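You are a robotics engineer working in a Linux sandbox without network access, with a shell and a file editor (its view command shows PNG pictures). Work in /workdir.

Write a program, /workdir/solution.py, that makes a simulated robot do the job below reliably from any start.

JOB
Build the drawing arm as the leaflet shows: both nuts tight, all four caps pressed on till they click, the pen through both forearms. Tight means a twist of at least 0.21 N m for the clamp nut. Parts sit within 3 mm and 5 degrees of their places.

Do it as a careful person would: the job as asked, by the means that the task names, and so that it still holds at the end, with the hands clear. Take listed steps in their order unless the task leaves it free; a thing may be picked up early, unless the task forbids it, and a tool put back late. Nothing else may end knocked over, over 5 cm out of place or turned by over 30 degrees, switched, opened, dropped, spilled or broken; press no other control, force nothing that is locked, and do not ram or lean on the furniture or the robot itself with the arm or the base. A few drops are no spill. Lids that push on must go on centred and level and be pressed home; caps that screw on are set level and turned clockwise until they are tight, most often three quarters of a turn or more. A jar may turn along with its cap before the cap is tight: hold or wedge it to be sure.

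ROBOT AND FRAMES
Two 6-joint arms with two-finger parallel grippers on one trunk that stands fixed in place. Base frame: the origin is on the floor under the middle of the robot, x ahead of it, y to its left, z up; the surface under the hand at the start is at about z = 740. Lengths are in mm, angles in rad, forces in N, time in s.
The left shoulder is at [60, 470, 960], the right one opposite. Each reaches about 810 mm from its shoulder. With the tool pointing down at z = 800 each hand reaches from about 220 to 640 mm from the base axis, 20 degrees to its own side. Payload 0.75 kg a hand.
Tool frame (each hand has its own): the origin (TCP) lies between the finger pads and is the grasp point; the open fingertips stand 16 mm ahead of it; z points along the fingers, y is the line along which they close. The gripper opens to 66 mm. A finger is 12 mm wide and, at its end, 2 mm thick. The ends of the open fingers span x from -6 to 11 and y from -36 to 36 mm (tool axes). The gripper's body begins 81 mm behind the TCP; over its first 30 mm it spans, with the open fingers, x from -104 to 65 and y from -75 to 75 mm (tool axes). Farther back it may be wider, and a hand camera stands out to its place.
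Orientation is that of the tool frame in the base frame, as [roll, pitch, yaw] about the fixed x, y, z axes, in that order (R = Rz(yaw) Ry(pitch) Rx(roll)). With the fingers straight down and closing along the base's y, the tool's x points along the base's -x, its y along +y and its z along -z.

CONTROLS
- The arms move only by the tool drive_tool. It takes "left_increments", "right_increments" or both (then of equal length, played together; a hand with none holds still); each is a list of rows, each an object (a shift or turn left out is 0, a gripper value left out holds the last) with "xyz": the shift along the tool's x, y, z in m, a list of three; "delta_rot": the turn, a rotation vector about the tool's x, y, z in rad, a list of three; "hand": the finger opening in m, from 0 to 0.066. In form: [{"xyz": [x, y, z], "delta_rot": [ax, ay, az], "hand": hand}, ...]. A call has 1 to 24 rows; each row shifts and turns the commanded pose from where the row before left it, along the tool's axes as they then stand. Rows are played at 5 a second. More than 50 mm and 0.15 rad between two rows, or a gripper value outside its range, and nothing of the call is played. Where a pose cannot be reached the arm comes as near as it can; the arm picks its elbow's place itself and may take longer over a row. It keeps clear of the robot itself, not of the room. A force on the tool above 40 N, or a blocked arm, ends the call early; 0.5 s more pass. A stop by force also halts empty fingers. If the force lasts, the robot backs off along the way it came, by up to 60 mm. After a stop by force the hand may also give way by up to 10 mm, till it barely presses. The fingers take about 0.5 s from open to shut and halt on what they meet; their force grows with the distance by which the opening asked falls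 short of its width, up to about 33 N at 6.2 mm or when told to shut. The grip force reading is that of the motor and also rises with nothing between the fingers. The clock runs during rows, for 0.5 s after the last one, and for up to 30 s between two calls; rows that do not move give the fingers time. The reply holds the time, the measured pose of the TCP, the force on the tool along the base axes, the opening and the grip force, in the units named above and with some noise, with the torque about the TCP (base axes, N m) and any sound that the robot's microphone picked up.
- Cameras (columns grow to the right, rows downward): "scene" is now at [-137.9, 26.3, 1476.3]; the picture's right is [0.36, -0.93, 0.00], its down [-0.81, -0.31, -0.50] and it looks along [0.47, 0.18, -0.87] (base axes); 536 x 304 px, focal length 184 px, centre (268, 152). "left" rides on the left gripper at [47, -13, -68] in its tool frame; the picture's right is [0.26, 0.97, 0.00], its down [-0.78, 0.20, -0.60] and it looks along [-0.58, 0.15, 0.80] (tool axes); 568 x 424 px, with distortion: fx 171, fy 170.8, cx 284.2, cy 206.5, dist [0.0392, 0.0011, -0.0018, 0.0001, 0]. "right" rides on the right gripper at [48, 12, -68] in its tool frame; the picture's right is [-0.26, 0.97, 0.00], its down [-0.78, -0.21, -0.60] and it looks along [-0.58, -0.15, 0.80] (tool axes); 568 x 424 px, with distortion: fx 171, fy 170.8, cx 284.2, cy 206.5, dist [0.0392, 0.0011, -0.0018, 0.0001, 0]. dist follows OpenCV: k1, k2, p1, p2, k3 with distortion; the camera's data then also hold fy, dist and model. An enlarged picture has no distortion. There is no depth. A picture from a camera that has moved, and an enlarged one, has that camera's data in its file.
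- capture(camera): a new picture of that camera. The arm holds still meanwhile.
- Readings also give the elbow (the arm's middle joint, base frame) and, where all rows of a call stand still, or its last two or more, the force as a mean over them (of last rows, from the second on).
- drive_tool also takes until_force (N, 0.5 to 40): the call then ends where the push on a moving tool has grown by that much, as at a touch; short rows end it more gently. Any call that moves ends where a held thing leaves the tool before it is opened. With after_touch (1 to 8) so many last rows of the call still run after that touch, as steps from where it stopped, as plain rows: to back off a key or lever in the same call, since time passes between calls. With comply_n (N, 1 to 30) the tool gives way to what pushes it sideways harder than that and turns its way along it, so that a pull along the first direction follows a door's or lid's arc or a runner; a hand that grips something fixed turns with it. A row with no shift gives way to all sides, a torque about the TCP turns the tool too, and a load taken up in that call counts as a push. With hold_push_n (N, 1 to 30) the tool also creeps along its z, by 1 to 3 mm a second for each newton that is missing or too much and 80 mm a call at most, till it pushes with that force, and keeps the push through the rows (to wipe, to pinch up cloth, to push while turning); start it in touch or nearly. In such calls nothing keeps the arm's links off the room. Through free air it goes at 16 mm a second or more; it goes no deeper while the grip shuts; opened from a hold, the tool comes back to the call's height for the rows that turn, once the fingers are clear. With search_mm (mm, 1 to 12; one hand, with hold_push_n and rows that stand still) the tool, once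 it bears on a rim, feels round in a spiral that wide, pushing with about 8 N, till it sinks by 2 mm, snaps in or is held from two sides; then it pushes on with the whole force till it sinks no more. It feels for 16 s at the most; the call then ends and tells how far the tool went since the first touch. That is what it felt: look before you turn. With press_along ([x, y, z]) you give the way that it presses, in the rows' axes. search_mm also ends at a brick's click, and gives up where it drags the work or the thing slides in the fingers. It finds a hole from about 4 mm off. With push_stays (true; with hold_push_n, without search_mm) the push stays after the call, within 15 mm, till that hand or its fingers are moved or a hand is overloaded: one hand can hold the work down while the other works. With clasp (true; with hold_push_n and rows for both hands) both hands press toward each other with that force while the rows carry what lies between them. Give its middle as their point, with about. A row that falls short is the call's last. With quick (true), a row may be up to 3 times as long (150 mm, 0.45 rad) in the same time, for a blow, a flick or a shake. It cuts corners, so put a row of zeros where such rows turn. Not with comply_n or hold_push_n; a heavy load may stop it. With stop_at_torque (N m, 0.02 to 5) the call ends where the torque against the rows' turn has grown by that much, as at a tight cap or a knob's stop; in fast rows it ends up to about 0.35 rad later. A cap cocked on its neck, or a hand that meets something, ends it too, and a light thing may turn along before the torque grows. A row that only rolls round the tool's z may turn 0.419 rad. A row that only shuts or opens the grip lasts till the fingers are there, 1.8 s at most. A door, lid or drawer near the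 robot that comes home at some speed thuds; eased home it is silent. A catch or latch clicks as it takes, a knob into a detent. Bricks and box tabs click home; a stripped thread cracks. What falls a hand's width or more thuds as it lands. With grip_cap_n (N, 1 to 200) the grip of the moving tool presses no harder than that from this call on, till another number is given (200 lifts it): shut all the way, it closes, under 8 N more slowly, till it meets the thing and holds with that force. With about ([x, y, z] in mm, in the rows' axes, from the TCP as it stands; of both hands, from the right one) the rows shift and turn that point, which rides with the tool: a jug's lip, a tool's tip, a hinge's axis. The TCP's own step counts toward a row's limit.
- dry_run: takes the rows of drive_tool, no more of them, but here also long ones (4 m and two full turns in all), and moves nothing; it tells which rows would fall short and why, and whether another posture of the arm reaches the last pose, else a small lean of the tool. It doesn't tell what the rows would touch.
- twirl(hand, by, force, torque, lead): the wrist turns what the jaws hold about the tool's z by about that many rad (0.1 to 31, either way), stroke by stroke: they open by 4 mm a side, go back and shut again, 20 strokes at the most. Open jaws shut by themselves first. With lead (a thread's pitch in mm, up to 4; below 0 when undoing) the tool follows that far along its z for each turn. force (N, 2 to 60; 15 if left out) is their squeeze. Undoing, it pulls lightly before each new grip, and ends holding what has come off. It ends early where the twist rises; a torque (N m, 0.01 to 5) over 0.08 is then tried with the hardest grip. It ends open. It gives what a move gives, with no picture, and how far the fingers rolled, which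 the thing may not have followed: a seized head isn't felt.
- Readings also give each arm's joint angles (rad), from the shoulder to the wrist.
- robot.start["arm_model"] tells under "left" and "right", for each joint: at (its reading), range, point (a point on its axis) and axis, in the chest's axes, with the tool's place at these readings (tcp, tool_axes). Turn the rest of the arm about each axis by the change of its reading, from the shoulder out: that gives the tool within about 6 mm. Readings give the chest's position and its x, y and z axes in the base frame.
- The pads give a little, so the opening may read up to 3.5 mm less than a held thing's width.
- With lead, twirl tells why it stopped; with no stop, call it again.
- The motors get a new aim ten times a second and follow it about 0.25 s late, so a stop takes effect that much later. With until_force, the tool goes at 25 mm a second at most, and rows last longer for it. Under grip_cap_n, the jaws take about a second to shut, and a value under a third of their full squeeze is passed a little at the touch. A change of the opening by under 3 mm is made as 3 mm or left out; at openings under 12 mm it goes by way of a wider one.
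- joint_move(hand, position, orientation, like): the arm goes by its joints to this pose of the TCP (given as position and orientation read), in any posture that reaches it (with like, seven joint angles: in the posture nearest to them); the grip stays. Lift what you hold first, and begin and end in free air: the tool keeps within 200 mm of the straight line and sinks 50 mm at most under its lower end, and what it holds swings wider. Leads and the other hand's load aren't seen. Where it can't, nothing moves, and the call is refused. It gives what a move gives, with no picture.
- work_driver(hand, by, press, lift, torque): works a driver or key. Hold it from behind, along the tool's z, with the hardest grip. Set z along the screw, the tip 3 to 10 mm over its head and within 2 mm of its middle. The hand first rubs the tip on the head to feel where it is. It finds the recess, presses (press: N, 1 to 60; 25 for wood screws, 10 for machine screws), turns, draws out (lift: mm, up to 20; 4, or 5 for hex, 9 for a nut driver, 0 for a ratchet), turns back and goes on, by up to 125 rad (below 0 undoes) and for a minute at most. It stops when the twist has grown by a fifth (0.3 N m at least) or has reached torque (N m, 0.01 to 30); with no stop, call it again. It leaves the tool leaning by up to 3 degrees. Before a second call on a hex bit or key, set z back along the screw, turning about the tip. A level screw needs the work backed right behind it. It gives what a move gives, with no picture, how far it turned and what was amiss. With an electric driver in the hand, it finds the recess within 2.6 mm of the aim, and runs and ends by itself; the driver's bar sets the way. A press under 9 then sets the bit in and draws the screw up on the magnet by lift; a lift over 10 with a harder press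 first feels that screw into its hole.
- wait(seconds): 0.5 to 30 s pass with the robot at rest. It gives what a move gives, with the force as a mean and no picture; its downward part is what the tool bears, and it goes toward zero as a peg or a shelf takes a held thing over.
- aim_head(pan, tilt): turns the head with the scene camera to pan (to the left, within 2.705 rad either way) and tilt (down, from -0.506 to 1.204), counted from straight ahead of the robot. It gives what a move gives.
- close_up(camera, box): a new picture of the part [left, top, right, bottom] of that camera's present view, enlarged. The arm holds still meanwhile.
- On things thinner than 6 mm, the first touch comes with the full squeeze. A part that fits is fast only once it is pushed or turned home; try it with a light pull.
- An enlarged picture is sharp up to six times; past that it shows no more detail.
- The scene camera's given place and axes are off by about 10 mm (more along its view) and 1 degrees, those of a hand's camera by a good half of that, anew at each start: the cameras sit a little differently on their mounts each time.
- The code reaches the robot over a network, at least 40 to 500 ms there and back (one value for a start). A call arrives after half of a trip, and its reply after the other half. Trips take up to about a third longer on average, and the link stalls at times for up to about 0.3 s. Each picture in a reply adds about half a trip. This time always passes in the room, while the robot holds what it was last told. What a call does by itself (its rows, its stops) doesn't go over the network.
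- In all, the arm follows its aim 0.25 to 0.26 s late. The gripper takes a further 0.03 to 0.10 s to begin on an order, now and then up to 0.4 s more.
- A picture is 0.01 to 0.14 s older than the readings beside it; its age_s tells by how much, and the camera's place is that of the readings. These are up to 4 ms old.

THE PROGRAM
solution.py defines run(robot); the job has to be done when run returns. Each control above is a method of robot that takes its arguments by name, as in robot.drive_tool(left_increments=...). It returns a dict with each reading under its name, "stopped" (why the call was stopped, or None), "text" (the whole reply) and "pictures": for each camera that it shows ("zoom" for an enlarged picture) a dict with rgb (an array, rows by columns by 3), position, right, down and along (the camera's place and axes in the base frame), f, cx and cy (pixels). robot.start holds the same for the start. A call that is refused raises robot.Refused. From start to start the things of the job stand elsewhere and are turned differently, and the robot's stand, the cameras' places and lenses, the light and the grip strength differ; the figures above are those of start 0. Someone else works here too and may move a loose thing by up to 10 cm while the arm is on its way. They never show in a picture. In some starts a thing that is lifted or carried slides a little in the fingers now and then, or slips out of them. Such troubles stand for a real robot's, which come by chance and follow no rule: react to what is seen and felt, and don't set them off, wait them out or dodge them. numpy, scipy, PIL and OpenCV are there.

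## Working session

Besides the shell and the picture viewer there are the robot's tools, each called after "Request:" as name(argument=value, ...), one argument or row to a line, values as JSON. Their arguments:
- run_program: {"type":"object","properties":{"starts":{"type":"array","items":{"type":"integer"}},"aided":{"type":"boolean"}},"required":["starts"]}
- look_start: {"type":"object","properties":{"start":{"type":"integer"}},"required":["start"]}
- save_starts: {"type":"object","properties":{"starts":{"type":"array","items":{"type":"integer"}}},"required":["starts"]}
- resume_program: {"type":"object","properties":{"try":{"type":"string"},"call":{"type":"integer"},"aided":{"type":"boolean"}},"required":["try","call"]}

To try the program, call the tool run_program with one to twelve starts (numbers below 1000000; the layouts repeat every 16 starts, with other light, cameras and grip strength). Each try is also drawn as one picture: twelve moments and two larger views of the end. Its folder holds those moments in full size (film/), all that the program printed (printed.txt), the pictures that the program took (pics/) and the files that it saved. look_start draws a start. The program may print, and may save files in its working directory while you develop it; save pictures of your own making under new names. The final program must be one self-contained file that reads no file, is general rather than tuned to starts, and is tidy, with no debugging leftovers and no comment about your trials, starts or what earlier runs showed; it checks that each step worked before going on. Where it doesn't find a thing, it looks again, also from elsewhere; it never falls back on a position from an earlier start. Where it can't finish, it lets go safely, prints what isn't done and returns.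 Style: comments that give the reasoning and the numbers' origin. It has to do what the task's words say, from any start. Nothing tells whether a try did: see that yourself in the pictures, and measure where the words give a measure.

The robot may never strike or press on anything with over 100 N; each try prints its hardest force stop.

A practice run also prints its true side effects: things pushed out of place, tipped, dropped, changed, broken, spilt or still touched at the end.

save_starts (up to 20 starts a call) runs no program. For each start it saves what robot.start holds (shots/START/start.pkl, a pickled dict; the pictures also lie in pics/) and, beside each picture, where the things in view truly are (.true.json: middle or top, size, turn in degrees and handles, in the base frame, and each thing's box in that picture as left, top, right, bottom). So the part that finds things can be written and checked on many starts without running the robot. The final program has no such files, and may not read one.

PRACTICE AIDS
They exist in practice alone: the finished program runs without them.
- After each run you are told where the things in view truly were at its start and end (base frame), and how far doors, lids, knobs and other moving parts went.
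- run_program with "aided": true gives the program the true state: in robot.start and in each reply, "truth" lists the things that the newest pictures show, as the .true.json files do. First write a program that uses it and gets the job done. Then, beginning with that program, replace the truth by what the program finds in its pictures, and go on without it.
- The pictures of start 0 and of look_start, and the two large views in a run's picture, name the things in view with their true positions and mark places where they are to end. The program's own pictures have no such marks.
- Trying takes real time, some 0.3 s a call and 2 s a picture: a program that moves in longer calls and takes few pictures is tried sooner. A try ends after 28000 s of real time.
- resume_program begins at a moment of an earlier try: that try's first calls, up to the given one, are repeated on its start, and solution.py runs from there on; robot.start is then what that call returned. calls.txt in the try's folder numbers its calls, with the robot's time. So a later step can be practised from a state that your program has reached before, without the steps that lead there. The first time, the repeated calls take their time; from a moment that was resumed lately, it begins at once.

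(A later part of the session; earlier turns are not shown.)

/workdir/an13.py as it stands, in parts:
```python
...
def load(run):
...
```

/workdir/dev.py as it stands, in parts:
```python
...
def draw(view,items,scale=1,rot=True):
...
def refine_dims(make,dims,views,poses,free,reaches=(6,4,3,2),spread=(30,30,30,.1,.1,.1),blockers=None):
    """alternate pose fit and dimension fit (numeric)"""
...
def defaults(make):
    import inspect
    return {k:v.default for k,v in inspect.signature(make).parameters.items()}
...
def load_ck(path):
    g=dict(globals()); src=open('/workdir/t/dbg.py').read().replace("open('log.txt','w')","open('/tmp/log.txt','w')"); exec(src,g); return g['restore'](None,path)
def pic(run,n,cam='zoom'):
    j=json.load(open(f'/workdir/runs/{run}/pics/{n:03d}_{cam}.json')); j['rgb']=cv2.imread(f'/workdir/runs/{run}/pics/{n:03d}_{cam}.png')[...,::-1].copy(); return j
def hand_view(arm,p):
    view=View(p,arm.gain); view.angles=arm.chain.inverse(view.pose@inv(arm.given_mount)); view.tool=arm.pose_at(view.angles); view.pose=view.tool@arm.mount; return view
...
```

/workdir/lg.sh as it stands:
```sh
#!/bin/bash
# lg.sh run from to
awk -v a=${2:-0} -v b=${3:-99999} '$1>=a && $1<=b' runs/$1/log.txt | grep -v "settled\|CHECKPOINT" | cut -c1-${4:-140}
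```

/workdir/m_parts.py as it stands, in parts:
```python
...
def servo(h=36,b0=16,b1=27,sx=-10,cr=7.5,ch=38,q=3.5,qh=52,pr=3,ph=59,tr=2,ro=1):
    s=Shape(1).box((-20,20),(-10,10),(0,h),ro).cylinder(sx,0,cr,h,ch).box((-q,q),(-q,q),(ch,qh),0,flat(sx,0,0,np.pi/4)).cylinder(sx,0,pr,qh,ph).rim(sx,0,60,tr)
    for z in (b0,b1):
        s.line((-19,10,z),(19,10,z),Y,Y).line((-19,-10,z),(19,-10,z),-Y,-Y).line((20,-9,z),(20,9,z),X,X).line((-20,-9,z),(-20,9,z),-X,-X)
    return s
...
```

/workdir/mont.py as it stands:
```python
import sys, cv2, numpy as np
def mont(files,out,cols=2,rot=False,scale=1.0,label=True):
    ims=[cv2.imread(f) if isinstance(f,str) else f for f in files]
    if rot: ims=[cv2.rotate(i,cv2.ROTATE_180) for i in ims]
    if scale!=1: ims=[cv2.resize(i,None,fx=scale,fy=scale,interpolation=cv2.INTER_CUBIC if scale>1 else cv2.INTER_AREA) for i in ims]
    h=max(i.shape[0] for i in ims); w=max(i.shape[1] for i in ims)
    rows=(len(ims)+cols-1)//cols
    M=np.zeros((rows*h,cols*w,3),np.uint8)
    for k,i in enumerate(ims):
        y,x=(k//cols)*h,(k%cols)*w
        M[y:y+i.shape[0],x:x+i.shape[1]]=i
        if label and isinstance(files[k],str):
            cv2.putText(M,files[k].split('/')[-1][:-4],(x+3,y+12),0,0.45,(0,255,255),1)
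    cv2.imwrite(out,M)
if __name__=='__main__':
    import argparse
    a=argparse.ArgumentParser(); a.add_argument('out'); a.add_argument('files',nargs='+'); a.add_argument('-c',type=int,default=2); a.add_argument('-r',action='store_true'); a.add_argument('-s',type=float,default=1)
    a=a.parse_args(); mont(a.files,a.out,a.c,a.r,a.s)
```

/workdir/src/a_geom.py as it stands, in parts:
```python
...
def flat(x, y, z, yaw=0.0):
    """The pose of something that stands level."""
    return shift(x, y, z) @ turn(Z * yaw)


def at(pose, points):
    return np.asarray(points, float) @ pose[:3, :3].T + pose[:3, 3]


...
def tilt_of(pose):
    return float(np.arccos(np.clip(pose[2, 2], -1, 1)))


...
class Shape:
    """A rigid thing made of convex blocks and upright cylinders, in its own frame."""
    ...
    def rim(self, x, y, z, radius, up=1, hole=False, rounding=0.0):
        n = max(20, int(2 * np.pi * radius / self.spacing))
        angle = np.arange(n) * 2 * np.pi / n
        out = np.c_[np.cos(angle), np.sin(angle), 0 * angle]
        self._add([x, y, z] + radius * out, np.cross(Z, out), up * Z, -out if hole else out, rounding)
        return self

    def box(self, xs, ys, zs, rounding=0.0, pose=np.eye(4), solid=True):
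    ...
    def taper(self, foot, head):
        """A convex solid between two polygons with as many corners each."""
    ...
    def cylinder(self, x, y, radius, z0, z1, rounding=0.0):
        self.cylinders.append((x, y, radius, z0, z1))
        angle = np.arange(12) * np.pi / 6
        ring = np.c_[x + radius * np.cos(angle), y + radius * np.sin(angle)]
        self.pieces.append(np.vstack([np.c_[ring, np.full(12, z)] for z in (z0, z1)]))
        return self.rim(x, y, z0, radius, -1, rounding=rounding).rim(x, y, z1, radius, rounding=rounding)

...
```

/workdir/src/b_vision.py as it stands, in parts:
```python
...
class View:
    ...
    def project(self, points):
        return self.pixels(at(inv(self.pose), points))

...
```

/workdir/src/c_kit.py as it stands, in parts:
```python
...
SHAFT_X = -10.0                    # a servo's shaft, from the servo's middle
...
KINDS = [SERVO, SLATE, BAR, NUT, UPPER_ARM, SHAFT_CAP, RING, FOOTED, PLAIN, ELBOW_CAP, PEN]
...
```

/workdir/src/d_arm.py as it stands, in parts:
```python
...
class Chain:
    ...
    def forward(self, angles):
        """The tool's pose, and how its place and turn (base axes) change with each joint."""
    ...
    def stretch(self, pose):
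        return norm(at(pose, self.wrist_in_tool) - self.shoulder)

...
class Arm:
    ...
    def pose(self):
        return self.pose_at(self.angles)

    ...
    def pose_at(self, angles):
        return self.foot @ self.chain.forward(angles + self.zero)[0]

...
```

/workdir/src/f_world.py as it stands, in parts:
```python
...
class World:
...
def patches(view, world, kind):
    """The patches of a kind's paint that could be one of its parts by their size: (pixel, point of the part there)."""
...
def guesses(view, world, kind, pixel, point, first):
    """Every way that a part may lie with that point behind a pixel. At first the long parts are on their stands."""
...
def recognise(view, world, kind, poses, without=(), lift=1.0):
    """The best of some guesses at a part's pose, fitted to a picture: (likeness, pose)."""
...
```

```bash
cd /workdir && ./lg.sh 020_start11 140 330 170; echo; ./lg.sh 020_start7 90 150 170; ls runs/020_start11 runs/020_start7 | grep ck_; cat runs/020_start11/printed.txt | tail -12 | cut -c1-200
```

```text
140 grip 39.00 miss [1.1 -0.3 -0.6 -0.2 0.1 0.0] [0.5 0.2 -0.2 0.1 -0.2 0.0]
141 move right True 1.12 lean 30.00 [0.0 0.0 27.0] 56 56
145 load servo 0.62 [0.7 0.3 -0.2 0.0 0.1 -0.2] 0.62
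145 seat-base 0.90 [-0.7 0.1 0.6 0.0 -0.1 -0.1]
153 hover [-0.6 -0.4 -0.6] [-0.1 -0.2 -0.1]
154 sunk [1.3 1.4 12.2] 6.13 [-2.7 -2.8 6.1] 
155 felt stopped in row 2 (right hand): it sank and bears again, or is held from two sides; the commanded pose is now the measured one 
156 searched [-1.6 -4.2 -0.1]
157 load servo 0.66 [-0.1 0.0 0.0 -0.1 -0.7 -0.2] 0.66
157 seen [-1.6 -4.6 -0.2]
160 after [-1.5 -4.5 -0.2] [0.1 -0.3]
160 STEP right servo
160 TROUBLE no servo is to be seen
178 inspect servo 0.65 [-0.3 -0.1 -0.2 0.1 0.4 -0.6]
184 grip 19.00 miss [0.2 -0.2 -1.4 -0.1 -0.1 -0.2] [0.3 0.1 -0.4 0.1 -0.1 0.0]
185 move right True 0.37 lean 20.00 [0.0 0.0 27.0] 36 36
191 load servo 0.59 [1.0 0.5 -0.9 0.3 0.2 -0.7] 0.59
191 seat-base 0.90 [-0.5 -0.4 0.6 0.0 -0.1 0.0]
196 hover [-0.5 -0.4 -0.2] [0.1 0.0 0.1]
197 sunk [1.0 0.8 12.3] 5.75 [-4.3 -4.3 10.1] 
198 felt stopped in row 2 (right hand): it sank and bears again, or is held from two sides; the commanded pose is now the measured one 
199 searched [-0.2 -6.8 0.1]
200 load servo 0.63 [-0.4 -0.2 0.2 -0.1 -0.1 0.2] 0.63
200 seen [-0.6 -6.6 -0.2]
203 after [-0.6 -6.6 -0.3] [0.3 -0.6]
203 STEP slate
208 inspect slate 0.98 [-4.8 -3.9 8.5 -0.5 0.6 -0.4]
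213 grip 54.70 miss [3.0 -0.6 0.7 -0.3 -0.3 0.0] [0.5 0.2 -0.0 0.0 -0.1 -0.1]
214 move left True 0.12 lean 0.00 [0.0 0.0 5.5] 66 66
218 load slate 0.96 [-0.4 0.4 -0.3 0.1 -0.1 -0.4] 0.96
218 seat-base 0.86 [0.3 -5.8 -0.3 0.3 0.1 -1.1]
225 hover [0.1 -0.4 0.3] [0.1 -0.1 0.0]
226 sunk [0.8 -0.7 1.4] -2.50 [-0.5 -2.4 4.8] 
227 load slate 0.95 [-0.0 0.1 0.0 0.1 -0.1 -0.0] 0.95
227 seen [0.7 -0.7 1.4]
230 after [1.1 0.2 0.4] [0.3 0.2]
230 STEP clamp bar
235 inspect clamp bar 0.98 [-7.5 2.7 7.4 0.4 2.6 0.6]
246 grip 0.00 miss [7.7 -1.8 13.5 0.4 -1.6 -0.2] [1.7 -0.6 -0.9 0.0 -0.6 -0.3]
246 TROUBLE the fingers missed the clamp bar
265 inspect clamp bar 0.90 [-9.9 4.5 5.6 0.4 16.7 0.4]
269 TROUBLE something is under the right hand
288 inspect clamp bar 0.89 [-7.2 1.7 6.1 -0.0 0.4 0.7]
298 grip 0.00 miss [6.8 -0.6 12.5 0.7 -1.8 0.2] [0.3 -0.2 -0.2 0.0 0.0 -0.1]
298 TROUBLE the fingers missed the clamp bar
316 inspect clamp bar 0.92 [-9.9 35.0 5.0 0.7 16.7 0.4]
318 inspect clamp bar 0.90 [-0.2 -30.3 -2.3 0.6 -0.3 -0.2]
320 inspect clamp bar 0.96 [2.7 -1.6 4.4 -0.0 -14.9 0.1]
327 grip 0.00 miss [7.4 -2.8 11.9 0.4 -1.8 0.1] [0.2 -0.4 -0.4 -0.0 0.0 0.0]
327 TROUBLE the fingers missed the clamp bar

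93 inspect servo 0.67 [-0.9 -0.2 1.0 -0.0 0.5 -0.4]
99 grip 39.10 miss [-0.8 0.9 -1.6 0.3 0.3 0.1] [-0.1 -0.1 -0.2 -0.1 -0.0 -0.2]
100 move left True 0.52 lean 20.00 [0.0 0.0 27.0] 56 56
103 load servo 0.57 [0.3 0.1 0.0 0.1 0.2 0.0] 0.57
103 seat-base 0.91 [0.1 0.5 0.8 -0.0 0.0 0.1]
108 TROUBLE something is under the left hand
119 let go at 17.52
132 inspect servo 0.59 [-0.8 -0.2 -0.5 0.5 0.8 1.9]
133 inspect servo 0.48 [-0.7 -0.3 -0.4 0.3 0.8 1.7]
133 TROUBLE the servo is not where it was
146 inspect servo 0.63 [-6.8 2.5 10.3 0.6 0.0 0.1]
147 inspect servo 0.51 [-6.4 -0.6 2.1 -0.0 0.2 0.8]
147 TROUBLE the servo is not where it was
ck_130.pkl
ck_160.pkl
ck_203.pkl
ck_230.pkl
ck_61.pkl
ck_185.pkl
ck_59.pkl
ck_89.pkl
246 TROUBLE the fingers missed the clamp bar
269 TROUBLE something is under the right hand
298 TROUBLE the fingers missed the clamp bar
327 TROUBLE the fingers missed the clamp bar
['slate']
Traceback (most recent call last):
  File "solution.py", line 1663, in fetch
    self.pick(part, move)
    ~~~~~~~~~^^^^^^^^^^^^
  File "solution.py", line 1457, in pick
    raise Trouble(f'the fingers missed the {part.kind.name}')
<run_path>.Trouble: the fingers missed the clamp bar
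```

```bash
cd /workdir && cat > an21.py <<'E'
from dev import *
for ck in ('runs/020_start11/ck_61.pkl','runs/020_start11/ck_230.pkl'):
    b=load_ck(ck)
    for p in b.world.parts:
        if p.kind.stand or p.kind.name=='servo': print(p.kind.name,p.pose[:3,3],np.degrees(tilt_of(p.pose)).round(1))
    print(len(b.world.parts))
E
python3 an21.py; ls runs/020_start7/film; grep -n "joint_move\|drive" runs/020_start7/calls.txt | sed -n 60,75p | cut -c1-150
```

```text
footed forearm [565.82 434.61 789.72] 0.6
plain forearm [ 496.08 -151.72  757.96] 0.4
pen [ 573.69 -320.98  749.92] 0.5
slate [365.56 299.31 757.99] 0.3
clamp bar [ 576.1  -191.83  757.9 ] 0.6
servo [307.28 -15.2  740.22] 0.2
servo [458.11 -85.79 749.88] 0.4
17
servo [456.21  20.52 760.21] 0.4
footed forearm [565.89 434.62 789.68] 0.6
plain forearm [ 496.07 -151.72  757.96] 0.4
pen [ 600.97 -333.3   755.29] 97.9
slate [329.74  -3.84 760.57] 0.3
clamp bar [ 582.92 -193.46  750.68] 0.9
servo [456.53 -41.78 759.8 ] 0.4
17
00_0s.png
01_20s.png
02_41s.png
03_72s.png
04_100s.png
05_140s.png
06_197s.png
07_249s.png
08_313s.png
09_420s.png
10_498s.png
11_609s.png
94:94 263.1 s drive_tool
95:95 265.3 s drive_tool
96:96 267.6 s drive_tool
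97:97 269.8 s drive_tool
98:98 272.1 s drive_tool
99:99 273.7 s drive_tool
100:100 275.4 s drive_tool
101:101 280.2 s drive_tool
104:104 284.4 s drive_tool
105:105 286.6 s drive_tool
106:106 289.0 s drive_tool
107:107 291.2 s drive_tool
108:108 293.4 s drive_tool
109:109 295.9 s drive_tool
110:110 302.6 s drive_tool
111:111 308.3 s drive_tool
```

```bash
cd /workdir && python3 mont.py v/m.png runs/020_start7/n0103_load.jpg runs/020_start7/n0103_seat-base.jpg -c 2 -s 1.3 && grep "^10[3-8] " runs/020_start7/log.txt; python3 - <<'E'
from dev import *
R=pickle.load(open('runs/020_start7/rec.pkl','rb'))
b=load_ck('runs/020_start7/ck_89.pkl'); a=b.arms[0]
for r in R:
    if 100<=r[0]<=110: print(r[0],r[1],a.pose_at(r[2])[:3,3],a.pose_at(r[3])[:3,3],((r[3]-r[2])*1000).round(0),r[4],a.chain.stretch(a.chain.forward(r[3])[0]))
print(b.world.base[:3,3])
E
```

```text
103 load servo 0.57 [0.3 0.1 0.0 0.1 0.2 0.0] 0.57
103 seat-base 0.91 [0.1 0.5 0.8 -0.0 0.0 0.1]
108 TROUBLE something is under the left hand
100 left [468.54 147.78 821.7 ] [460.42 153.47 794.34] [-2. 47. 13.  1. -8. -6.] [0.8, -0.1, -5.8] 505.01482105098523
101 left [439.5   57.15 822.18] [438.98  59.61 817.07] [-2.  6.  6. -2. -3.  2.] [3.4, -2.4, 2.0] 512.7180190615709
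104 left [467.42  31.76 825.1 ] [463.04  35.22 815.81] [-1.  8. 14.  5.  3. -3.] [-12.4, 11.5, 2.0] 549.3260629664356
105 left [467.3   34.7  813.91] [463.01  32.63 815.85] [ 6. -2. -4.  0. 15.  3.] [-5.2, 4.0, 11.0] 549.6218463853031
106 left [469.16  36.58 810.21] [463.29  31.23 814.59] [11. -6. -2.  7. 10.  5.] [-3.2, -0.4, 12.8] 548.9907917526439
107 left [470.7   38.95 807.81] [463.11  32.52 812.77] [14. -9.  2.  8.  8.  0.] [-2.8, -1.5, 12.1] 548.3742021816157
108 left [472.07  40.31 806.7 ] [466.29  31.41 819.02] [ 15. -13. -15.   5.  21.   8.] [-6.7, 0.2, 19.4] 550.7978110573305
109 left [473.55  29.32 877.64] [467.33  35.07 841.6 ] [-0. 51. 17.  1. -6. -9.] [-0.2, -0.3, -5.4] 553.4725549047505
[412.16  -2.06 750.  ]
```

View /workdir/v/m.png

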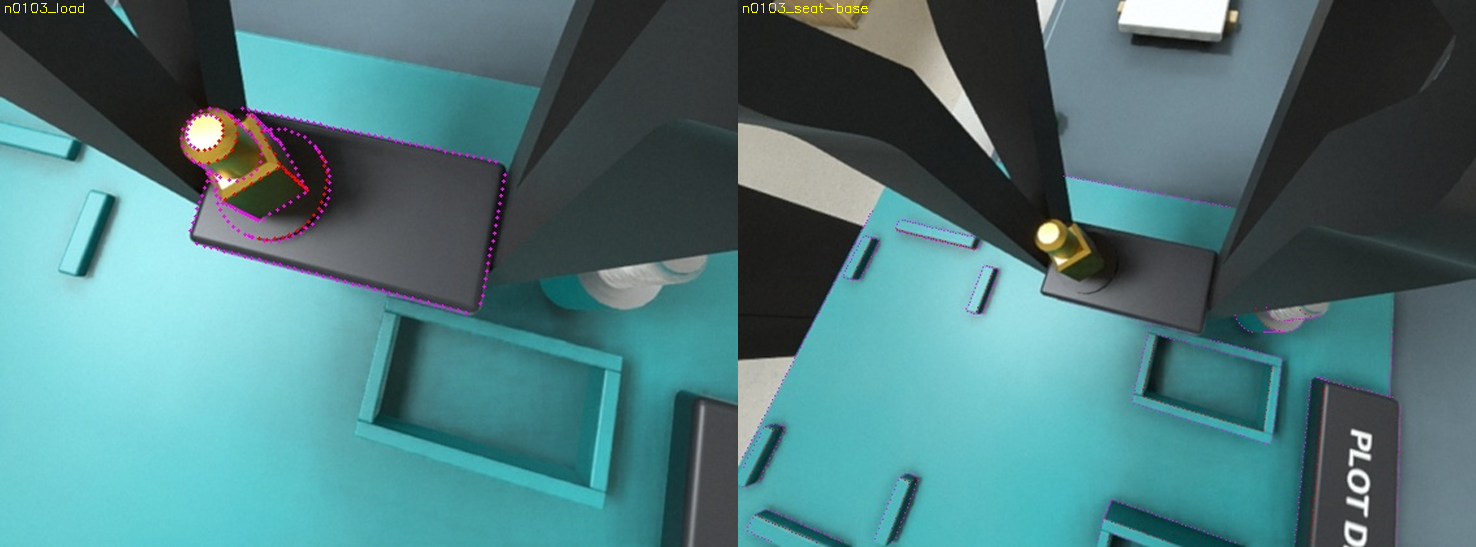

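View /workdir/runs/020_start11/film.png

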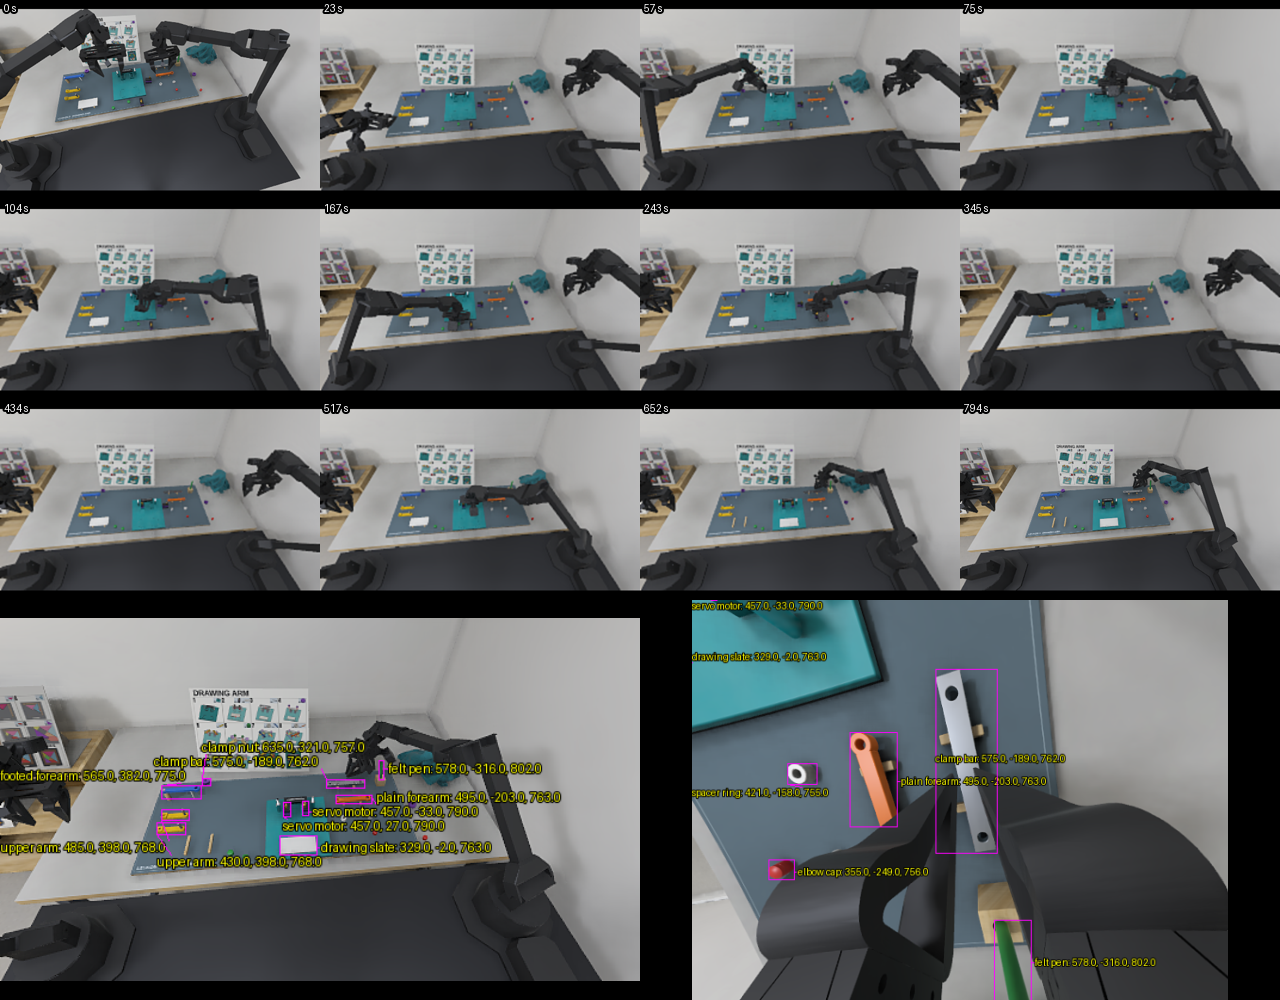

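```bash
cd /workdir && head -8 runs/020_start7/calls.txt; ls runs/020_start7/pics | head -12; ls runs/020_start7/pics | wc -l; grep -c "close_up\|capture" runs/020_start7/calls.txt; cat an13.py
```

```text
1 2.1 s joint_move
2 3.9 s joint_move
3 5.3 s aim_head
4 5.7 s capture
5 6.2 s close_up
6 13.0 s drive_tool
7 14.7 s drive_tool
8 15.0 s close_up
000_left.json
000_left.png
000_right.json
000_right.png
000_scene.json
000_scene.png
005_scene.json
005_scene.png
006_zoom.json
006_zoom.png
010_zoom.json
010_zoom.png
174
84
from dev import *
import time
np.set_printoptions(suppress=True,linewidth=200,precision=1)
def load(run):
    D=pickle.load(open(f'runs/{run}/log.pkl','rb'))
    v=View(stitch([t[0] for t in D['tiles'][2:]]))
    b=BOARD[int(run.split('start')[1])%16]; base=flat(b[0]+7.5,b[1],MAT)
    seen,share,_=sight_base(v,base,.5)
    seen,share,_=fit([(v,BASE,np.eye(4),()),(v,MAT_SHAPE,np.eye(4),())],seen,(10,10,10,.02,.02,.02),(12,8,4,3))
    v.pose=base@inv(seen)@v.pose; v.gain=np.median(mat_gain(v,base),0)
    T={}
    for t in D['tiles']:
        for e in t[1] or []: T[e['name'],tuple(np.round(np.array(e['centre'])/5))]=e
    return v,World(base),list(T.values()),share
if __name__=='__main__':
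  for run in sys.argv[1:]:
    v,w,T,share=load(run); print(run,share,v.gain); items=[]; t0=time.time()
    P=find_parts(v,w,True); out=''
    for k in KINDS:
        out+='\n  '+k.name+':' if 0 else ' #'+k.name+':'
        for p in P:
            if p.kind is k:
                c=p.middle; e=min(T,key=lambda e:norm(np.array(e['centre'])-c)); d=norm((c-e['centre'])[:2])
                out+=f" {p.score:.2f}"+(f"/t{np.degrees(tilt_of(p.pose)):.0f}vs{e.get('tilt')}" if tilt_of(p.pose)>.1 or e.get('tilt',0)>5 else '')+(f'/d{d:.0f}' if d>4.5 else '')
        if sum(p.kind is k for p in P)<k.count: out+=' MISSING'
    print(out,'%.0fs'%(time.time()-t0))
    cv2.imwrite(f'v/{run}.png',draw(v,[(p.shape,p.pose) for p in P]+[(MAT_SHAPE,w.mat)],1,False))
```

```bash
cd /workdir && ls runs/020_start7/pics | grep png | tr '\n' ' ' | cut -c1-700; grep "close_up\|capture" runs/020_start7/calls.txt | cut -d' ' -f1 | tr '\n' ' ' | cut -c1-400
```

```text
000_left.png 000_right.png 000_scene.png 005_scene.png 006_zoom.png 010_zoom.png 013_zoom.png 015_zoom.png 018_zoom.png 021_zoom.png 025_zoom.png 028_zoom.png 030_zoom.png 033_zoom.png 036_zoom.png 044_zoom.png 048_zoom.png 051_zoom.png 053_zoom.png 057_zoom.png 059_zoom.png 062_zoom.png 064_zoom.png 067_zoom.png 069_zoom.png 072_zoom.png 073_zoom.png 074_zoom.png 075_zoom.png 076_zoom.png 077_zoom.png 081_zoom.png 093_zoom.png 101_zoom.png 113_zoom.png 118_zoom.png 129_zoom.png 130_zoom.png 154_zoom.png 155_zoom.png 156_zoom.png 157_zoom.png 158_zoom.png 159_zoom.png 163_zoom.png 164_zoom.png 170_zoom.png 171_zoom.png 172_zoom.png 173_zoom.png 174_zoom.png 175_zoom.png 179_zoom.png 180_zoom
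4 5 8 10 12 14 16 19 21 23 25 27 32 35 37 39 42 44 46 48 50 52 54 55 56 57 58 59 62 72 79 89 93 102 103 124 125 126 127 128 129 132 133 138 139 140 141 142 143 146 147 151 152 153 154 155 156 158 159 161 162 164 174 175 182 185 190 191 192 193 194 195 196 197 198 199 200 201 202 203 204 205 206 207 
```

```bash
cd /workdir && cat >> dev.py <<'E'
def pic_at(run,call):
    calls=[int(l.split()[0]) for l in open(f'/workdir/runs/{run}/calls.txt') if 'close_up' in l or 'capture' in l]
    files=sorted((f for f in os.listdir(f'/workdir/runs/{run}/pics') if f.endswith('.png') and not f.startswith('000')),key=lambda f:int(f.split('_')[0]))
    n,cam=files[calls.index(call)][:-4].split('_'); return pic(run,int(n),cam)
def ck_before(run,call):
    ns=[int(f.split('ck_')[1][:-4]) for f in glob.glob(f'/workdir/runs/{run}/ck_*.pkl')]
    return load_ck(f'/workdir/runs/{run}/ck_{max(n for n in ns if n<=call)}.pkl')
def view_at(run,call,b=None):
    b=b or ck_before(run,call); p=pic_at(run,call)
    R=pickle.load(open(f'/workdir/runs/{run}/rec.pkl','rb')); side=[r for r in R if r[0]<call][-1][1]
    arm=b.arms[side=='right']; return b,arm,hand_view(arm,p)
E
cat > an22.py <<'E'
from dev import *
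def make(sq=3.7,top=51.2,sq2=2.9,top2=52,r=2.8,h=59,r2=1.8,h2=60):
    s=Shape(1).box((-20,20),(-10,10),(0,36),1); P=flat(SHAFT_X,0,0,np.pi/4)
    f=lambda a,z: at(P,[(a,a,z),(-a,a,z),(-a,-a,z),(a,-a,z)])
    s.taper(f(sq,38),f(sq,top)).taper(f(sq,top),f(sq2,top2)).cylinder(SHAFT_X,0,r,top2,h).rim(SHAFT_X,0,h2,r2); return s
views=[];poses=[]
for run,call in (('020_start7',132),('020_start7',146),('020_start7',93),('020_start2',186),('020_start2',94),('020_start11',102),('020_start11',178)):
    b,arm,v=view_at(run,call); w=b.world; K=[k for k in KINDS if k.name=='servo'][0]
    W=World(w.base); W.mat=w.mat
    c=[recognise(v,W,K,guesses(v,W,K,px,pt,False)) for px,pt in patches(v,W,K)]
    s,p=max(c,key=score_of); print(run,call,round(s,2)); views.append(v); poses.append(p)
pickle.dump([(v.rgb,v.f,v.centre,v.pose,v.gain,p) for v,p in zip(views,poses)],open('/tmp/servo.pkl','wb'))
d,ps=refine_dims(make,defaults(make),views,poses,['sq','top','sq2','top2','r','h','r2','h2'],(4,3,2,2))
ims=[]
for k,(v,p) in enumerate(zip(views,ps)):
    im=draw(v,[(make(**d),p)],3,False); u=(v.project(at(p,[SHAFT_X,0,50]))*3).astype(int)
    im=cv2.copyMakeBorder(im,200,200,200,200,0); ims.append(im[u[1]:u[1]+400,u[0]:u[0]+400])
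cv2.imwrite('v/m.png',np.hstack(ims[:4]))
E
python3 an22.py
```

```text
020_start7 132 0.59
020_start7 146 0.63
020_start7 93 0.67
020_start2 186 0.62
020_start2 94 0.76
020_start11 102 0.58
020_start11 178 0.65
sq=3.69(0.00) top=51.43(0.08) sq2=2.84(0.01) top2=52.35(0.08) r=2.86(0.01) h=59.25(0.10) r2=1.82(0.01) h2=60.31(0.10)
```

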